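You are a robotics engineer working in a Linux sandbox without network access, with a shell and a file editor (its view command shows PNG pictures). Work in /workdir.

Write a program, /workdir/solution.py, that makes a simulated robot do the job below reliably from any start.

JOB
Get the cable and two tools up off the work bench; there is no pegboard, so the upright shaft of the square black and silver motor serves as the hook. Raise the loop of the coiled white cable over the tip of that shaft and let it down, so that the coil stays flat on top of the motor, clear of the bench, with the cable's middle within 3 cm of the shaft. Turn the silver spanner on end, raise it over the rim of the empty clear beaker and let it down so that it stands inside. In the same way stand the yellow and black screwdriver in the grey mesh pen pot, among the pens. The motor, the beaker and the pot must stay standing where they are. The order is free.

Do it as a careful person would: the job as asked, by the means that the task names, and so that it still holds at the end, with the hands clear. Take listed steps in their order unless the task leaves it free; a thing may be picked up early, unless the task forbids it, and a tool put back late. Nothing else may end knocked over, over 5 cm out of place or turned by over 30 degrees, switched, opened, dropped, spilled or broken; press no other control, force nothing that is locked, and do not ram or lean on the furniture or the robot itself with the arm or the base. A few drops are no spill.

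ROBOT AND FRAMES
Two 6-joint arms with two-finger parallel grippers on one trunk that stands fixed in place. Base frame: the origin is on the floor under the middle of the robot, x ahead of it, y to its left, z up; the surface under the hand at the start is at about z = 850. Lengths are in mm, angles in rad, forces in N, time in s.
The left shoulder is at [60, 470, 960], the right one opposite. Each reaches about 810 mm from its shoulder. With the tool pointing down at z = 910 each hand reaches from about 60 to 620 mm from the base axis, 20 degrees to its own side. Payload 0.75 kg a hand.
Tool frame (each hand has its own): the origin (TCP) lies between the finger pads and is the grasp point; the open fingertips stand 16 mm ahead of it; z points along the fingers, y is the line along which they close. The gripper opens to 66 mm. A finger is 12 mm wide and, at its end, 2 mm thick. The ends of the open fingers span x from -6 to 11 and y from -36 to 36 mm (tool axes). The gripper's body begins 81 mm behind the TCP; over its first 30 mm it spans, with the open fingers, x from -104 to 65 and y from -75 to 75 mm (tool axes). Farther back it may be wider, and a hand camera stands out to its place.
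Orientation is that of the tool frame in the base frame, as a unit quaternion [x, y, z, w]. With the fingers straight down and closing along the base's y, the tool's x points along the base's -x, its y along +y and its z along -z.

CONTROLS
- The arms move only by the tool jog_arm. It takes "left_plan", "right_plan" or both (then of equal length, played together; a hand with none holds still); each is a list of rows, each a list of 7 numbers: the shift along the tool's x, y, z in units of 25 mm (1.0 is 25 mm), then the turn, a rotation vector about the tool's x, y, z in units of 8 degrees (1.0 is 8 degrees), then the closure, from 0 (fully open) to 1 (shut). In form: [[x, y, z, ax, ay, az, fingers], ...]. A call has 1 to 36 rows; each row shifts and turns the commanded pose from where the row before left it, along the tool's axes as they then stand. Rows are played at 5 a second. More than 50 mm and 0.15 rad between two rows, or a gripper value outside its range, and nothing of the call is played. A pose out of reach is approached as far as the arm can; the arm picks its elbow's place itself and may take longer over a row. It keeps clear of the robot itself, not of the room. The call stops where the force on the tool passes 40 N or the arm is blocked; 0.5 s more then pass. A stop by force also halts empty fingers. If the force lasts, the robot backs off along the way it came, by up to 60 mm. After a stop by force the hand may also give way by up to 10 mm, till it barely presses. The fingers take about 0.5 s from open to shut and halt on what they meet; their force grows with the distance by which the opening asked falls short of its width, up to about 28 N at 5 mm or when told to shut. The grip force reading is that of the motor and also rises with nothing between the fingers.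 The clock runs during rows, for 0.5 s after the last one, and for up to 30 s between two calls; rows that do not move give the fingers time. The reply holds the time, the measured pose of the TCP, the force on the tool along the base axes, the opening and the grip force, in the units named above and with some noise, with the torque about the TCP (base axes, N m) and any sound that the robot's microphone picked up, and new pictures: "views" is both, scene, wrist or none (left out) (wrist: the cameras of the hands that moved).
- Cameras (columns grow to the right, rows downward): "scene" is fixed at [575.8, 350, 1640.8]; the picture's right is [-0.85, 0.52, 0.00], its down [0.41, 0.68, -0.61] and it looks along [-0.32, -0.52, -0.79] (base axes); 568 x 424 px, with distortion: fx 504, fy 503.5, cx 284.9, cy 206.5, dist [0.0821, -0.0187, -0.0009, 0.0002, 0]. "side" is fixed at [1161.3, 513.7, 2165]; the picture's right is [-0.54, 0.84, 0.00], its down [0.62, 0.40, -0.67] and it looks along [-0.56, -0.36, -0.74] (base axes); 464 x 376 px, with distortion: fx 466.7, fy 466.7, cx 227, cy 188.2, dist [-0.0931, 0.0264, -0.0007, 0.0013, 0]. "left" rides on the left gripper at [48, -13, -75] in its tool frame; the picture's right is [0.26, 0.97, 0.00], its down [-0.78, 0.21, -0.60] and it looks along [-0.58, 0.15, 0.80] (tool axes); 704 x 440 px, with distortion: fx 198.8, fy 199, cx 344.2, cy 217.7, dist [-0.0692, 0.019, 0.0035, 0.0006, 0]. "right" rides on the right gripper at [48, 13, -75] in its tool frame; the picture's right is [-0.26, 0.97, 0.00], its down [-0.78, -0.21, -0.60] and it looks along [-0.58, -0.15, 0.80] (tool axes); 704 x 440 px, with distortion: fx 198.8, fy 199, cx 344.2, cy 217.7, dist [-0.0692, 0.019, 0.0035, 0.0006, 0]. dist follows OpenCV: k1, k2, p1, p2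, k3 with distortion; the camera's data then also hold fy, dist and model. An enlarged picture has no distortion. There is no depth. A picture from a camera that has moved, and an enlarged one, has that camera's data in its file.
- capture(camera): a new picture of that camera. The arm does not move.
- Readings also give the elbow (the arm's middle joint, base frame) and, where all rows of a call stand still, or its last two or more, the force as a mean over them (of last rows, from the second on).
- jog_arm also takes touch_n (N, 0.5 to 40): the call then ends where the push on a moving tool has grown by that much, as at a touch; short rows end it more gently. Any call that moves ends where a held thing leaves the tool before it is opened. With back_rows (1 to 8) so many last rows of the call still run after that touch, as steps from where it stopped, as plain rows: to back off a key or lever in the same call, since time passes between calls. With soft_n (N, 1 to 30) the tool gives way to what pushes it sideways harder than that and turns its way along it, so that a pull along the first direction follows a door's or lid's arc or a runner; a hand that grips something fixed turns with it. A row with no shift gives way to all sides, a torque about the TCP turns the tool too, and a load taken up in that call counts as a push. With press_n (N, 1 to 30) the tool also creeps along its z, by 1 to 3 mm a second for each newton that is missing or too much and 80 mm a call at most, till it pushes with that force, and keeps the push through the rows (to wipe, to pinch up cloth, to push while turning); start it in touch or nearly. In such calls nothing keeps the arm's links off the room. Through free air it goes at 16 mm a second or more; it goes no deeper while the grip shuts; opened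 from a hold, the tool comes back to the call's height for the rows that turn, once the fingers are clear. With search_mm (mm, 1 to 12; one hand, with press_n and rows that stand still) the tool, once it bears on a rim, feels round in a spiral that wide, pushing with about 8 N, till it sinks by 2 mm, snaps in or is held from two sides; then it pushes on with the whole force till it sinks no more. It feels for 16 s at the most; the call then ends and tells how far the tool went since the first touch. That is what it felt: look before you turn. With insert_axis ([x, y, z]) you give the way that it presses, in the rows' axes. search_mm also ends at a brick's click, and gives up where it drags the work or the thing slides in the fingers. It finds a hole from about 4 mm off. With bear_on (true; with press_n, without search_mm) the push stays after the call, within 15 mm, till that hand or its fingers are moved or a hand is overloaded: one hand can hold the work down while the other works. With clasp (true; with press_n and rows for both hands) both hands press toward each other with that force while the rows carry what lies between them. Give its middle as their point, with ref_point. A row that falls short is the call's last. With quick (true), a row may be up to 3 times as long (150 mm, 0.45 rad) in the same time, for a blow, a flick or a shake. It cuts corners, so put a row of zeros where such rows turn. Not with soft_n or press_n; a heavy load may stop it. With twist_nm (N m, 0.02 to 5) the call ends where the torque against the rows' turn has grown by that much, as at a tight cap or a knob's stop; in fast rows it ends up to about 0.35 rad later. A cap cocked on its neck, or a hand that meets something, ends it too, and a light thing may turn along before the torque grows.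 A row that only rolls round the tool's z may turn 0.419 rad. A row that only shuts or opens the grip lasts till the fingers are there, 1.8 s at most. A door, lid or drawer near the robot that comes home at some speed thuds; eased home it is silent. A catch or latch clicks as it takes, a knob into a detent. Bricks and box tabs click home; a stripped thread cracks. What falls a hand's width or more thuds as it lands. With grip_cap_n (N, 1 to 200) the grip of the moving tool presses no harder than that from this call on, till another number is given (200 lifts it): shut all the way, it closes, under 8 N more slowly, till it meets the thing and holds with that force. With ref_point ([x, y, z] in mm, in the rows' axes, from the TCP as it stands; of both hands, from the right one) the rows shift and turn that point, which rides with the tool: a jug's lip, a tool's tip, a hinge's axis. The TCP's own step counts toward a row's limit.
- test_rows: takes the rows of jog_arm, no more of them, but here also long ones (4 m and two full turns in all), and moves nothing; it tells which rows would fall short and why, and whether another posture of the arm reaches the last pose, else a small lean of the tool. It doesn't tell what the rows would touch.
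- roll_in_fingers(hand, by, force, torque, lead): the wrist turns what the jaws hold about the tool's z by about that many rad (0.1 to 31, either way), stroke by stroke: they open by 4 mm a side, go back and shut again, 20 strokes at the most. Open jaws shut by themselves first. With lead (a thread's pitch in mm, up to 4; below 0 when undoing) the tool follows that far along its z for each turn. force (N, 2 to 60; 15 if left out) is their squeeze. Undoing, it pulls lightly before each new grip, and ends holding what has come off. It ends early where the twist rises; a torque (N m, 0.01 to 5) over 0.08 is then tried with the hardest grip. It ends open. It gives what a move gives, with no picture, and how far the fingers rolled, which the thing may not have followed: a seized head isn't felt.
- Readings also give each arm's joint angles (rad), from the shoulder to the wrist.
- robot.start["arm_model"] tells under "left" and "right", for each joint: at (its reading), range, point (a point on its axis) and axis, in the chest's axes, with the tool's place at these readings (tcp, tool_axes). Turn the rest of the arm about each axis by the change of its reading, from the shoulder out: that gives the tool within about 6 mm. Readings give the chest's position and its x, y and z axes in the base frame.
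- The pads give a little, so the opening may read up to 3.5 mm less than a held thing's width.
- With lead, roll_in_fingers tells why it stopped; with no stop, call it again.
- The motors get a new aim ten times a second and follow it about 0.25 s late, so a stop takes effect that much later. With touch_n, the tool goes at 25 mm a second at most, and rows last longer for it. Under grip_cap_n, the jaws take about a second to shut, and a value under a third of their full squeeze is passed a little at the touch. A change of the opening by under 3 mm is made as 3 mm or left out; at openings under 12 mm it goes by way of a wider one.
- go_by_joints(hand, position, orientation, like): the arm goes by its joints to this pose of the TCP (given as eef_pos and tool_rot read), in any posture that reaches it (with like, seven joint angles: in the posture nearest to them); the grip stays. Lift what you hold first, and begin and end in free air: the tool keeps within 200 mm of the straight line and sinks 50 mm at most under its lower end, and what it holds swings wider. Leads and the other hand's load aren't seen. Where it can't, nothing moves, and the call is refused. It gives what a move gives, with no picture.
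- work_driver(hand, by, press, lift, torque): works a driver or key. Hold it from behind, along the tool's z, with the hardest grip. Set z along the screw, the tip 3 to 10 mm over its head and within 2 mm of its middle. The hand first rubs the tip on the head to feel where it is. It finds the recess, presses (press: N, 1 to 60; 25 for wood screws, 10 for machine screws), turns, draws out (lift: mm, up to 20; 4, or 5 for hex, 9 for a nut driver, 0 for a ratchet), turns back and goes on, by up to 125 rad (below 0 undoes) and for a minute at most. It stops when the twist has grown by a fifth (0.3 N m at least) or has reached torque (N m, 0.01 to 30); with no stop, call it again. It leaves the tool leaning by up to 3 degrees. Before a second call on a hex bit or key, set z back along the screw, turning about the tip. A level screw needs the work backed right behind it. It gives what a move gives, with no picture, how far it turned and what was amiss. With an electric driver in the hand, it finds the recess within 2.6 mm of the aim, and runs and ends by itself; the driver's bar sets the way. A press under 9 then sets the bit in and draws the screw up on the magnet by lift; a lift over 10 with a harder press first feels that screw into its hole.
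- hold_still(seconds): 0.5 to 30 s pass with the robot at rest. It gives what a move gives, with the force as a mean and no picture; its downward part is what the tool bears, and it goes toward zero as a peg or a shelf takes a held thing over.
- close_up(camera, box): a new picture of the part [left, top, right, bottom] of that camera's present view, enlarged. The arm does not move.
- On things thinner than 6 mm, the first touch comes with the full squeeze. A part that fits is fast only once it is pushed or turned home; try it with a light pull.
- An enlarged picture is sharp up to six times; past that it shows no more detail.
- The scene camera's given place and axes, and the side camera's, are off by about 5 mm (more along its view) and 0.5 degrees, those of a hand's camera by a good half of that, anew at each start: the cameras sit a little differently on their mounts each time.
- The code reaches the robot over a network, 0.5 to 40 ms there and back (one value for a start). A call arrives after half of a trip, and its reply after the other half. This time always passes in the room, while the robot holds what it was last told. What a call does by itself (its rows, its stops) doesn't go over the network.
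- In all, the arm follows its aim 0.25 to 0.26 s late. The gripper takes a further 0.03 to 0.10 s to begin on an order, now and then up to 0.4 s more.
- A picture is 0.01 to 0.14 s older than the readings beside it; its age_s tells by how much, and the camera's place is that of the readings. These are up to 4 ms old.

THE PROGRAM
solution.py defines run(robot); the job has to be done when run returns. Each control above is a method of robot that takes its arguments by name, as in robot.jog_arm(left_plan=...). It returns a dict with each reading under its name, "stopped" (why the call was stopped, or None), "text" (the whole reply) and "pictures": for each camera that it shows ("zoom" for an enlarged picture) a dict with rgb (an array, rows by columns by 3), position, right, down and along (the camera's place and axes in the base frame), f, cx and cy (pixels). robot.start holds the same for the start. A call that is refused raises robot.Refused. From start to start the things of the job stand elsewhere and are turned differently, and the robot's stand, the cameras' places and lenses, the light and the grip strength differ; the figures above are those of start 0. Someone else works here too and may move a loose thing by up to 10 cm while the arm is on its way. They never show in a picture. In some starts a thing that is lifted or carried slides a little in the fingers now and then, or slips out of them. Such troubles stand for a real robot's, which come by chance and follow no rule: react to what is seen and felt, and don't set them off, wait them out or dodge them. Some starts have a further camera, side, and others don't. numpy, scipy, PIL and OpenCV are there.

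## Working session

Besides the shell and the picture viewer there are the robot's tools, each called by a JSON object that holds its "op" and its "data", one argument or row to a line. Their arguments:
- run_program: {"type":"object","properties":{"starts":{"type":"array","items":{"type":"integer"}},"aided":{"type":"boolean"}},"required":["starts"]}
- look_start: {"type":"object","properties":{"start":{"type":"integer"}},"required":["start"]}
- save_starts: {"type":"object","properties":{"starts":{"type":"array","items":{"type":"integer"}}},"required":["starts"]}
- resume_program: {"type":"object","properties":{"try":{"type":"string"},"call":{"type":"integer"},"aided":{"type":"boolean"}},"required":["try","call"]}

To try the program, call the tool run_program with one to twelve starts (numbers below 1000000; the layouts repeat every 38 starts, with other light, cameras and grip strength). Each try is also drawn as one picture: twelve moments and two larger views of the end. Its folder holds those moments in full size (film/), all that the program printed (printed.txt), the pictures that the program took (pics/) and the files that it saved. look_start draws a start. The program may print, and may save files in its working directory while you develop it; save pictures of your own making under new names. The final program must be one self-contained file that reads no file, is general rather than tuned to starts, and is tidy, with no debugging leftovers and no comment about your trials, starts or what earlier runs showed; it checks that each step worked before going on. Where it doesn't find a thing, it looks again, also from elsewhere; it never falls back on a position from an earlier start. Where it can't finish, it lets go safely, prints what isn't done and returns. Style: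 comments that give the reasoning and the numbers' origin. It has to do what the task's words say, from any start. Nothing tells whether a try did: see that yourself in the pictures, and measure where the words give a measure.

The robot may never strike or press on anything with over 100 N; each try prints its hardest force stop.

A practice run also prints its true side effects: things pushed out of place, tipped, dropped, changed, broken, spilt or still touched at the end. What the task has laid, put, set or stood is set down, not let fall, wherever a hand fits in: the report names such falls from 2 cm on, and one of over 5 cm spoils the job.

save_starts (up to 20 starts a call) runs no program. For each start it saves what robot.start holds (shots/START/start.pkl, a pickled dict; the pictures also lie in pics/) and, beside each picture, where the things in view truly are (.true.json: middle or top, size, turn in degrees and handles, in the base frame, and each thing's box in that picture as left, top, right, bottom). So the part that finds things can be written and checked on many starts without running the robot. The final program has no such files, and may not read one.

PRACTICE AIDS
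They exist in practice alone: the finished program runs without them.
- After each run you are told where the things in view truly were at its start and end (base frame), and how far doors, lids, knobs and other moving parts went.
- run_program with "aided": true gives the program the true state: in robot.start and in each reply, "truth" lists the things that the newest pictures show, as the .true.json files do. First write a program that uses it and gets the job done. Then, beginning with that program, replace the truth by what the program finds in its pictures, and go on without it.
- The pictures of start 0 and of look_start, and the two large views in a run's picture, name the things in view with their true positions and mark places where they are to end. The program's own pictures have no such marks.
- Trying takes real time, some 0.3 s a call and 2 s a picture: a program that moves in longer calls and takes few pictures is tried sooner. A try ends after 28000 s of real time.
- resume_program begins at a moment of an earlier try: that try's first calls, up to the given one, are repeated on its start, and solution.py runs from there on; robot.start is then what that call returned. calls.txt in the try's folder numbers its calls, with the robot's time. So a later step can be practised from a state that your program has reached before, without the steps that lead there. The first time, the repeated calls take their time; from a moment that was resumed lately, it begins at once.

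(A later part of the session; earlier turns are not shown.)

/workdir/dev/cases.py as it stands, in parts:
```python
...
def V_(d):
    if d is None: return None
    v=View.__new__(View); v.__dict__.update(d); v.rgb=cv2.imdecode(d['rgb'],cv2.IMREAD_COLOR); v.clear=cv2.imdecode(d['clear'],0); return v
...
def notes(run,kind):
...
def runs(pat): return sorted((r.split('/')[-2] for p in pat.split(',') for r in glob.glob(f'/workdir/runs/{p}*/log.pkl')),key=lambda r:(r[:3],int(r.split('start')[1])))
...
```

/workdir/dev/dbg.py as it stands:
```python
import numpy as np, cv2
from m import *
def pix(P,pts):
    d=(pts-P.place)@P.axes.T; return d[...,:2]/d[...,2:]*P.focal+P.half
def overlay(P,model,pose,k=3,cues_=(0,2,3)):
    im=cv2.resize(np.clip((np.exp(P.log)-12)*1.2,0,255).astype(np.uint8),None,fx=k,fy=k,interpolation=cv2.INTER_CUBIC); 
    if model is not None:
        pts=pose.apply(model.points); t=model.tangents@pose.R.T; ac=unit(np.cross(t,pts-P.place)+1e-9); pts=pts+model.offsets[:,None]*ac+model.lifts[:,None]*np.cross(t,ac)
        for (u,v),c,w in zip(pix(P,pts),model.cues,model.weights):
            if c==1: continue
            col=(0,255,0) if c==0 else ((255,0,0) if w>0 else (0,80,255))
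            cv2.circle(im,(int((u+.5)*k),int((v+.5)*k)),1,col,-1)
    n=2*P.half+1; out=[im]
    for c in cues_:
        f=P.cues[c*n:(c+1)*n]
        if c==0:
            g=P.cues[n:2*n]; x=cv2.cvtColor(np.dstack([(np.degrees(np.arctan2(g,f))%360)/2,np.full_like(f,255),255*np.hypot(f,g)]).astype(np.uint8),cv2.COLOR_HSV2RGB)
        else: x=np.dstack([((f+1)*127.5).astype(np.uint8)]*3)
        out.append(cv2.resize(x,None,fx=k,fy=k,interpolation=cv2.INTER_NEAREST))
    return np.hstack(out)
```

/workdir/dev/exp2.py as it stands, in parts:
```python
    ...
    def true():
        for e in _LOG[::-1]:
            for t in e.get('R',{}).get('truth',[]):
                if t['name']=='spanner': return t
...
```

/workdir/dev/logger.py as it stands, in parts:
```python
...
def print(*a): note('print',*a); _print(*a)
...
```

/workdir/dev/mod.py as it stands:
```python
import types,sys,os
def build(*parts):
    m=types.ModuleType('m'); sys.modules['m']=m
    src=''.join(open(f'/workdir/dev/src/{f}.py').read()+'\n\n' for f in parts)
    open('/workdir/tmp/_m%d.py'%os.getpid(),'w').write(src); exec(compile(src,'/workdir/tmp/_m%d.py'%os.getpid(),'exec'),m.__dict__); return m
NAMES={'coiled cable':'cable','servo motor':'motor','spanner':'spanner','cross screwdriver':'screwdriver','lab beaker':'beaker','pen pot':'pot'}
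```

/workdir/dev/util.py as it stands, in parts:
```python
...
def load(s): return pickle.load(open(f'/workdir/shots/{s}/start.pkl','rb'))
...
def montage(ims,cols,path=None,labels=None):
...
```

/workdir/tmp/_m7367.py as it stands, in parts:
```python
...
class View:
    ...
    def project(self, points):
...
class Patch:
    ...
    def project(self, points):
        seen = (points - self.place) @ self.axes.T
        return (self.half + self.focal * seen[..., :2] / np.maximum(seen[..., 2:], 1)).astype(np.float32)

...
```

```bash
cd /workdir/dev; python rel2.py 011,012,013,014,015; python - <<'E'
import json,glob
d=json.load(open(glob.glob('/workdir/shots/0/pics/*scene.true.json')[0]))
print(type(d), d.keys() if isinstance(d,dict) else '')
for t in (d if isinstance(d,list) else list(d.values())[0]):
    if any(k in t['name'] for k in('screwdriver','pen','beaker','spanner')): print(t)
E
```

```text
011_start10  tip r21 z 4 rim r28 lean  7 dir   35  ->  tip r38 z28 rim r30 lean 44 dir   16
011_start12  tip r10 z 5 rim r24 lean  9 dir  -12  ->  tip r35 z27 rim r30 lean 43 dir   -8
011_start14  tip r19 z 4 rim r32 lean  8 dir    4  ->  tip r17 z 5 rim r32 lean  9 dir    7
011_start2   tip r22 z 4 rim r31 lean  6 dir  -21  ->  tip r21 z 4 rim r33 lean  9 dir  -23
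011_start22  tip r20 z 4 rim r30 lean  6 dir    5  ->  tip r26 z18 rim r31 lean 36 dir    1
011_start26  tip r13 z 5 rim r28 lean  9 dir    2  ->  tip r36 z27 rim r29 lean 43 dir   -6
011_start31  tip r10 z 4 rim r27 lean 12 dir   15  ->  tip r35 z27 rim r30 lean 43 dir    0
011_start32  tip r24 z 4 rim r33 lean  6 dir  -16  ->  tip r24 z 4 rim r34 lean  7 dir  -20
011_start34  tip r 5 z 5 rim r20 lean  9 dir    5  ->  tip r36 z28 rim r30 lean 43 dir    5
011_start36  tip r18 z 4 rim r22 lean  3 dir   -2  ->  tip r27 z 7 rim r36 lean 22 dir   43
011_start4   tip r 9 z 4 rim r26 lean 11 dir   -9  ->  tip r36 z28 rim r29 lean 44 dir   -1
011_start5   tip r15 z 4 rim r30 lean  9 dir  -11  ->  tip r36 z28 rim r30 lean 44 dir   -6
012_start10  tip r22 z 4 rim r32 lean  7 dir   11  ->  tip r22 z 4 rim r32 lean  7 dir   11
012_start12  tip r19 z 3 rim r30 lean  7 dir  -18  ->  tip r36 z27 rim r31 lean 43 dir   12
012_start22  tip r20 z 4 rim r32 lean  7 dir   -8  ->  tip r20 z 4 rim r32 lean  7 dir   -8
012_start26  tip r50 z 5 rim r42 lean 10 dir  111  ->  tip r48 z 5 rim r41 lean 10 dir  106
012_start31  tip r13 z 4 rim r33 lean 12 dir    4  ->  tip r36 z28 rim r31 lean 44 dir  -10
012_start34  tip r19 z 4 rim r31 lean  8 dir   15  ->  tip r16 z 4 rim r32 lean 11 dir   19
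012_start5   tip r14 z 4 rim r31 lean 10 dir   -6  ->  tip r38 z28 rim r30 lean 43 dir  -19
013_start0   tip r10 z 5 rim r32 lean 16 dir   17  ->  tip r10 z 5 rim r32 lean 16 dir   16
013_start11  tip r11 z11 rim r28 lean 12 dir  -14  ->  tip r38 z30 rim r32 lean 46 dir  -11
013_start15  tip r10 z19 rim r25 lean 16 dir  -23  ->  tip r39 z30 rim r30 lean 46 dir   -8
013_start25  tip r34 z22 rim r31 lean  8 dir  -96  ->  tip r 6 z 4 rim r32 lean 18 dir  -10
013_start31  tip r19 z13 rim r33 lean 11 dir  -22  ->  tip r32 z23 rim r32 lean 40 dir  -14
013_start37  tip r 6 z 5 rim r30 lean 15 dir   -3  ->  tip r36 z28 rim r31 lean 44 dir    5
013_start4   tip r 3 z22 rim r24 lean 16 dir    4  ->  tip r33 z25 rim r31 lean 41 dir   -0
013_start6   tip r22 z 4 rim r33 lean  7 dir  -26  ->  tip r37 z25 rim r32 lean 42 dir  -23
014_start0   tip r31 z 4 rim r33 lean  8 dir  -67  ->  tip r38 z 5 rim r30 lean 22 dir  -67
014_start11  tip r26 z 4 rim r34 lean  5 dir   -1  ->  tip r23 z 4 rim r33 lean  6 dir   -6
014_start13  tip r33 z 4 rim r35 lean  3 dir  -58  ->  tip r36 z 7 rim r32 lean 24 dir  -60
014_start15  tip r23 z 4 rim r33 lean  9 dir   38  ->  tip r37 z 7 rim r32 lean 24 dir   60
014_start25  tip r22 z 5 rim r28 lean 14 dir   51  ->  tip r33 z 7 rim r33 lean 24 dir   52
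014_start31  tip r17 z 4 rim r32 lean 10 dir   18  ->  tip r18 z 5 rim r33 lean  9 dir   16
014_start37  tip r30 z 4 rim r33 lean  7 dir  -63  ->  tip r28 z-1 rim r25 lean 20 dir  -52
014_start4   tip r12 z 5 rim r33 lean 15 dir  -17  ->  tip r38 z29 rim r32 lean 45 dir  -16
014_start6   tip r21 z 4 rim r34 lean  8 dir   13  ->  tip r21 z 4 rim r34 lean  9 dir   16
014_start7   tip r19 z 5 rim r31 lean  9 dir   27  ->  tip r13 z-6 rim r23 lean 10 dir   34
015_start16  tip r25 z 4 rim r33 lean  5 dir   -6  ->  tip r22 z 4 rim r32 lean  6 dir  -11
015_start17  tip r23 z 4 rim r33 lean  7 dir   23  ->  tip r24 z 4 rim r34 lean  7 dir   23
015_start19  tip r25 z 4 rim r32 lean  6 dir   34  ->  tip r54 z43 rim r32 lean 55 dir   31
015_start20  tip r31 z 4 rim r34 lean  2 dir  -11  ->  tip r23 z 4 rim r32 lean 21 dir  -39
015_start23  tip r14 z 5 rim r18 lean 11 dir   47  ->  tip r14 z 2 rim r29 lean 15 dir   29
015_start28  tip r34 z 4 rim r33 lean  7 dir  -83  ->  tip r16 z-6 rim r19 lean 16 dir   30
015_start29  tip r34 z 4 rim r33 lean  5 dir  -87  ->  tip r29 z-0 rim r20 lean 17 dir  -69
015_start30  tip r35 z 4 rim r32 lean  3 dir -137  ->  tip r41 z 6 rim r24 lean 29 dir  -55
015_start33  tip r25 z 4 rim r33 lean  7 dir   40  ->  tip r19 z-4 rim r21 lean 18 dir   34
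015_start35  tip r35 z 4 rim r32 lean  2 dir  133  ->  tip r40 z 5 rim r33 lean 21 dir   71
<class 'dict'> dict_keys(['time_s', 'things'])Traceback (most recent call last):
  File "<stdin>", line 4, in <module>
TypeError: 'float' object is not iterable
```

```bash
cd /workdir; ls runs/014_start0 runs/014_start0/film; ls start0/pics
```

```text
runs/014_start0:
calls.txt
film
film.png
log.pkl
pics
printed.txt
solution.py

runs/014_start0/film:
00_0s.png
01_28s.png
02_41s.png
03_65s.png
04_76s.png
05_90s.png
06_114s.png
07_136s.png
08_158s.png
09_184s.png
10_227s.png
11_263s.png
000_left.json
000_left.png
000_right.json
000_right.png
000_scene.json
000_scene.png
000_side.json
000_side.png
```

```bash
cd /workdir/dev; python - <<'E'
import json,glob
d=json.load(open(glob.glob('/workdir/shots/0/pics/*scene.true.json')[0]))
for t in d['things']:
    if any(k in t['name'] for k in('screwdriver','pen','beaker','spanner')): print(t)
E
cat > ev.py <<'E'
from cases import *
ims=[];lab=[]
for r in (x for a in sys.argv[2:] for x in runs(a) if x==a or '_' not in a):
    c=[c for c in notes(r,'in place') if c['w'][1]==sys.argv[1]]
    if not c: continue
    c=c[-1]; w=c['w']; v=V_(w[7]['view']); p=w[6]+np.array([0,0,100.]); 
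    u=v.project(np.array([p,p+v.axes[0]*130])); h=int(np.linalg.norm(u[1]-u[0])); x,y=u[0].astype(int)
    im=cv2.copyMakeBorder(v.rgb,h,h,h,h,cv2.BORDER_CONSTANT)[y:y+2*h,x:x+2*h]
    ims.append(cv2.resize(im,(340,340),interpolation=cv2.INTER_CUBIC)); lab.append(r)
montage(ims,4,'../tmp/a.png',lab)
E
python ev.py screwdriver 014 015_start19 015_start30
```

```text
{'name': 'spanner', 'centre': [282.0, -282.0, 854.0], 'size': [174.0, 30.0, 9.0], 'yaw': -150.0, 'tilt': 1, 'foot_top_z': [848.0, 859.0], 'handles': [[281.0, -282.0, 854.0]], 'box': [230, 145, 279, 202]}
{'name': 'cross screwdriver', 'centre': [297.0, 136.0, 865.0], 'size': [204.0, 34.0, 31.0], 'yaw': 136.0, 'tilt': 0, 'foot_top_z': [850.0, 881.0], 'handles': [[337.0, 96.0, 865.0]], 'box': [308, 313, 434, 356]}
{'name': 'pen pot', 'top': [440.0, 101.0, 854.0], 'size': [55.0, 55.0], 'yaw': -90.0}
{'name': 'ballpoint pen', 'centre': [416.0, 87.0, 924.0], 'size': [10.0, 9.0, 140.0], 'yaw': -90.0, 'tilt': 10, 'foot_top_z': [854.0, 994.0], 'box': [286, 303, 300, 360]}
{'name': 'ballpoint pen', 'centre': [440.0, 129.0, 924.0], 'size': [10.0, 9.0, 140.0], 'yaw': -90.0, 'tilt': 11, 'foot_top_z': [854.0, 993.0], 'box': [287, 351, 302, 376]}
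{'name': 'ballpoint pen', 'centre': [464.0, 87.0, 924.0], 'size': [10.0, 9.0, 140.0], 'yaw': -90.0, 'tilt': 10, 'foot_top_z': [854.0, 994.0], 'box': [250, 327, 277, 368]}
{'name': 'pen pot', 'centre': [440.0, 101.0, 899.0], 'size': [80.0, 80.0, 98.0], 'yaw': -90.0, 'tilt': 0, 'foot_top_z': [850.0, 948.0], 'box': [255, 316, 312, 393]}
{'name': 'lab beaker', 'centre': [520.0, -164.0, 897.0], 'size': [75.0, 71.0, 95.0], 'yaw': 48.0, 'tilt': 0, 'foot_top_z': [850.0, 945.0], 'box': [139, 220, 190, 284]}
```

View /workdir/tmp/a.png

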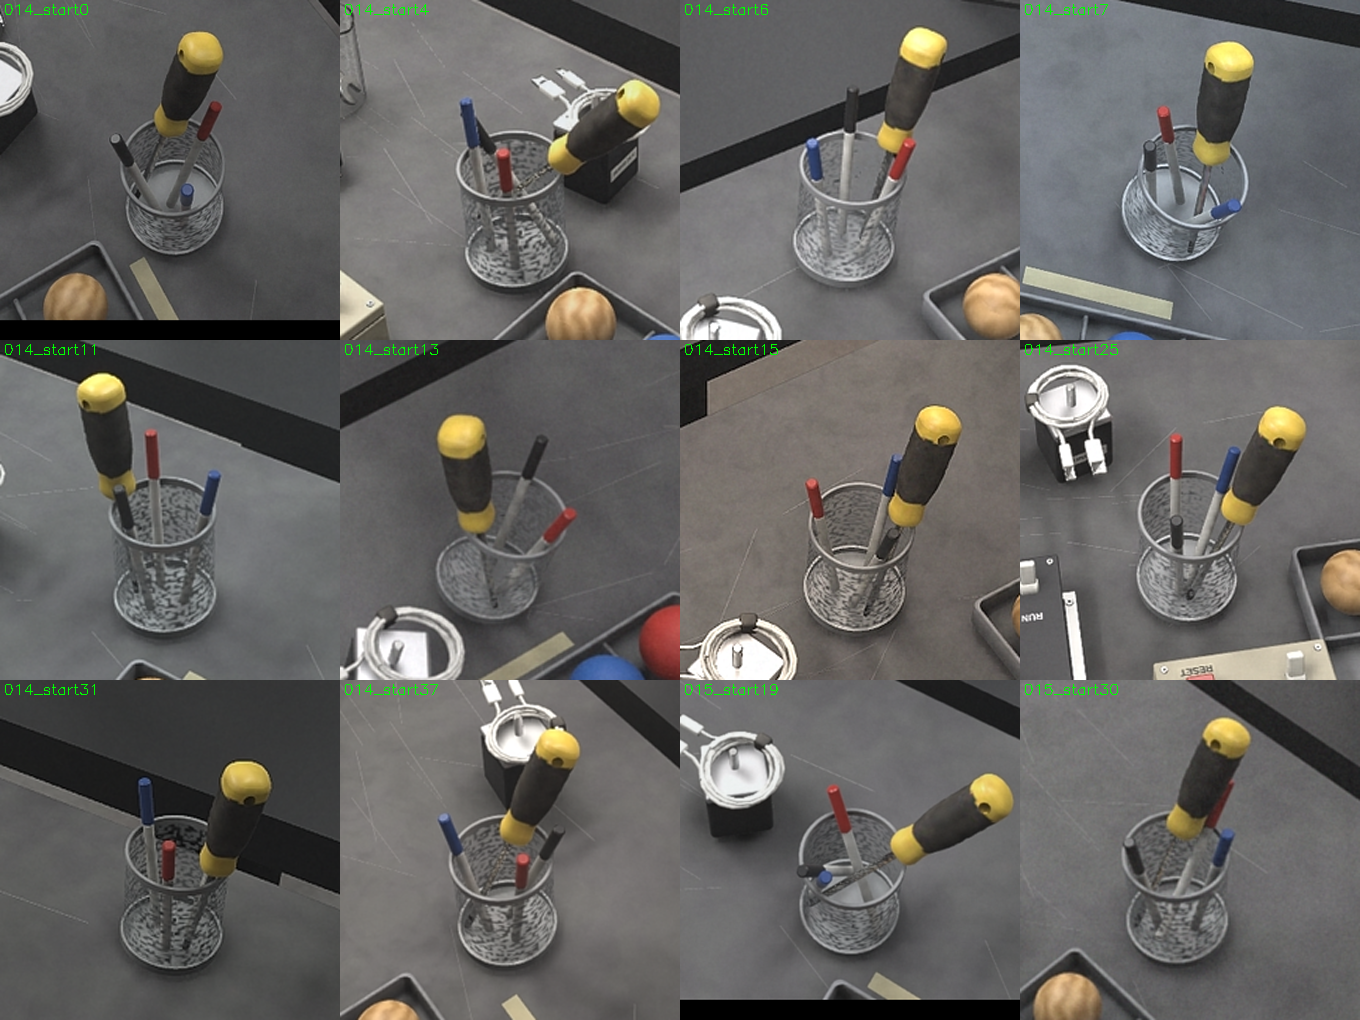

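```bash
cd /workdir/dev; cat > rel4.py <<'E'
from lg import *
import glob
from scipy.spatial.transform import Rotation as Rot
unit=lambda v:v/np.linalg.norm(v)
def true_state(T,ax):
    a=T['screwdriver']; c=np.array(a['centre'])-np.array(T['pot']['centre'])*(1,1,0)-(0,0,850); x=unit(np.array(a['centre'])-a['handles'][0])
    z=unit(-ax+(ax@x)*x); t=np.radians(a['tilt']); zh=unit(z*(1,1,0)); z2=zh*np.sin(t)+np.array([0,0,np.cos(t)])
    if a['tilt']>70: x=unit(x-(x@z2)*z2); z=z2
    c=c-3.5*z; x=unit(x-.078*z); return c,x
if __name__=='__main__':
  for f in sorted(x for p in sys.argv[1].split(',') for x in glob.glob(f'/workdir/runs/{p}*/log.pkl')):
    L=pickle.load(open(f,'rb')); T={}
    ks=[i for i,e in enumerate(L) if e['name']=='note' and e['words'][0]=='lowered' and e['words'][1]=='screwdriver']
    if not ks: continue
    k=ks[-1]; ax=L[k]['words'][3]['R'][:,2]
    sk=[i for i,e in enumerate(L[:k]) if e['name']=='note' and e['words'][0]=='sight'][-1]; w=L[sk]['words']
    held_R=w[10]['R'].T@w[6]['R']; plan=(L[k]['words'][3]['R']@held_R)[:,0]; u=-unit(plan*(1,1,0)); v=np.cross([0,0,1],u)
    tl=lambda x:'(%3.0f %3.0f)'%(np.degrees(np.arctan2(-x@u,-x[2])),np.degrees(np.arctan2(-x@v,-x[2])))
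    out=[]; last=None; M=None
    def st(tag):
        c,x=true_state(T,ax); tip=c+102*x; out.append('%s t%s r%s p(%3.0f %3.0f)'%(tag,tl(x),tl((M@held_R)[:,0]),tip@u,tip@v))
    for i,e in enumerate(L):
        if e['name']=='jog_arm':
            s='left' if 'left_plan' in e['kw'] else 'right'; P=e['kw'][s+'_plan']
            if i>k and P[-1][6]<1: st('rel'); break
            M=Rot.from_quat(e['R'][s+'_tool_rot']).as_matrix()
            if i>sk and 'press_n' in e['kw'] and last is None: last=1; st('hov')
        for t in e.get('R',{}).get('truth',[]):
            if t['name'] in NAMES and 'centre' in t: T[NAMES[t['name']]]=t
        if i==sk: st('see')
        if i==k: st('low')
    print('%-11s'%f.split('/')[-2],len(w[8]),'hand%4.0f'%np.degrees(np.arctan2(ax@v,ax@u)),' | '.join(out[:1]+out[2:]))
E
python rel4.py 014,015
```

```text
014_start0  2 hand  60 see t(  7  -1) r(  7   0) p( 18  -4) | low t(  5  -6) r(  6  -1) p( 13  14) | rel t(  4  -7) r(  5  -2) p( 27  14)
014_start11 2 hand  61 see t(  8  -2) r(  7  -1) p(  6  -2) | low t(  6   1) r(  6  -0) p( 12  -5) | rel t(  5  -0) r(  5  -1) p( 26   0)
014_start13 2 hand  61 see t( -2   1) r(  1   2) p( 21  -8) | low t(  3  -2) r(  6  -1) p( 15   8) | rel t(  2  -3) r(  4  -2) p( 32   7)
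014_start15 2 hand -61 see t( 12   3) r( 12   2) p(  2 -21) | low t(  7   3) r(  7   2) p( 11  -6) | rel t(  7   5) r(  7   5) p( 22  -8)
014_start25 2 hand -91 see t(  6   0) r(  5  -1) p( 10 -12) | low t(  9   5) r(  8   2) p( -2 -11) | rel t( 11   9) r( 10   4) p(  9 -20)
014_start31 2 hand -60 see t(  7   1) r(  7   0) p(  8  -0) | low t(  8   2) r(  6   1) p(  3  -7) | rel t( 10   3) r(  8   2) p( 16  -6)
014_start37 2 hand  61 see t(  7  -1) r(  7   2) p(  5  10) | low t(  5  -4) r(  6  -1) p( 14  10) | rel t(  3  -6) r(  5  -2) p( 28  10)
014_start4  2 hand 180 see t(  9  -0) r(  7   1) p(  4 -14) | low t( 10  -1) r(  8   0) p(  2   6) | rel t( 14  -1) r( 11   1) p(  8   9)
014_start6  2 hand -61 see t(  8   2) r(  8   1) p(  9  -4) | low t(  6   0) r(  6   1) p( 10  -2) | rel t(  8   2) r(  9   2) p( 21  -4)
014_start7  2 hand -61 see t(  9  -1) r(  9  -1) p(  8   3) | low t(  6   1) r(  6   1) p(  6  -7) | rel t(  9   3) r(  8   2) p( 17  -9)
015_start16 1 hand  61 see t(  5  -1) r(  4   0) p( 10  11) | low t(  6   1) r(  4  -1) p( 16  -3) | rel t(  5  -0) r(  4  -1) p( 24   3)
015_start17 1 hand -60 see t(  8   3) r(  9   2) p(  0  -1) | low t(  4   1) r(  5   0) p(  6   3) | rel t(  6   3) r(  7   2) p( 22  -3)
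015_start19 1 hand -62 see t(  2   6) r(  4   6) p(  7 -29) | low t(  4   1) r(  5   1) p(  5   3) | rel t(  5   3) r(  6   4) p( 24  -5)
015_start20 1 hand  61 see t(  4  -3) r(  5  -2) p( 15   6) | low t(  4  -1) r(  4  -1) p( 19  -5) | rel t(  2  -1) r(  3  -2) p( 31  -1)
015_start23 1 hand -90 see t(  3   0) r(  0  -2) p(  8  -3) | low t(  7   3) r(  5   1) p(-14 -22) | rel t( 10   3) r(  8   1) p( -1 -14)
015_start28 1 hand  31 see t(  3   4) r(  5   5) p( 27 -10) | low t(  2  -4) r(  4  -2) p( 21   9) | rel t( -0  -7) r(  3  -4) p( 33   7)
015_start29 1 hand  31 see t(  4   5) r(  6   4) p( 14 -14) | low t(  2  -2) r(  5  -1) p( 17  13) | rel t(  1  -5) r(  4  -2) p( 31  13)
015_start30 1 hand  31 see t(  4  -6) r(  3  -6) p( 28  25) | low t(  1  -2) r(  2  -0) p( 23   4) | rel t( -2  -2) r(  1  -1) p( 34   6)
015_start33 1 hand -31 see t(  5   6) r(  5   6) p(  9 -15) | low t(  4   1) r(  5   1) p(  1   0) | rel t(  5   4) r(  5   4) p( 24  -7)
015_start35 1 hand -60 see t(  1   0) r(  6  -1) p(  4   1) | low t(  0   2) r(  5   1) p(  2  -9) | rel t( -1   2) r(  3   2) p( 33 -11)
```

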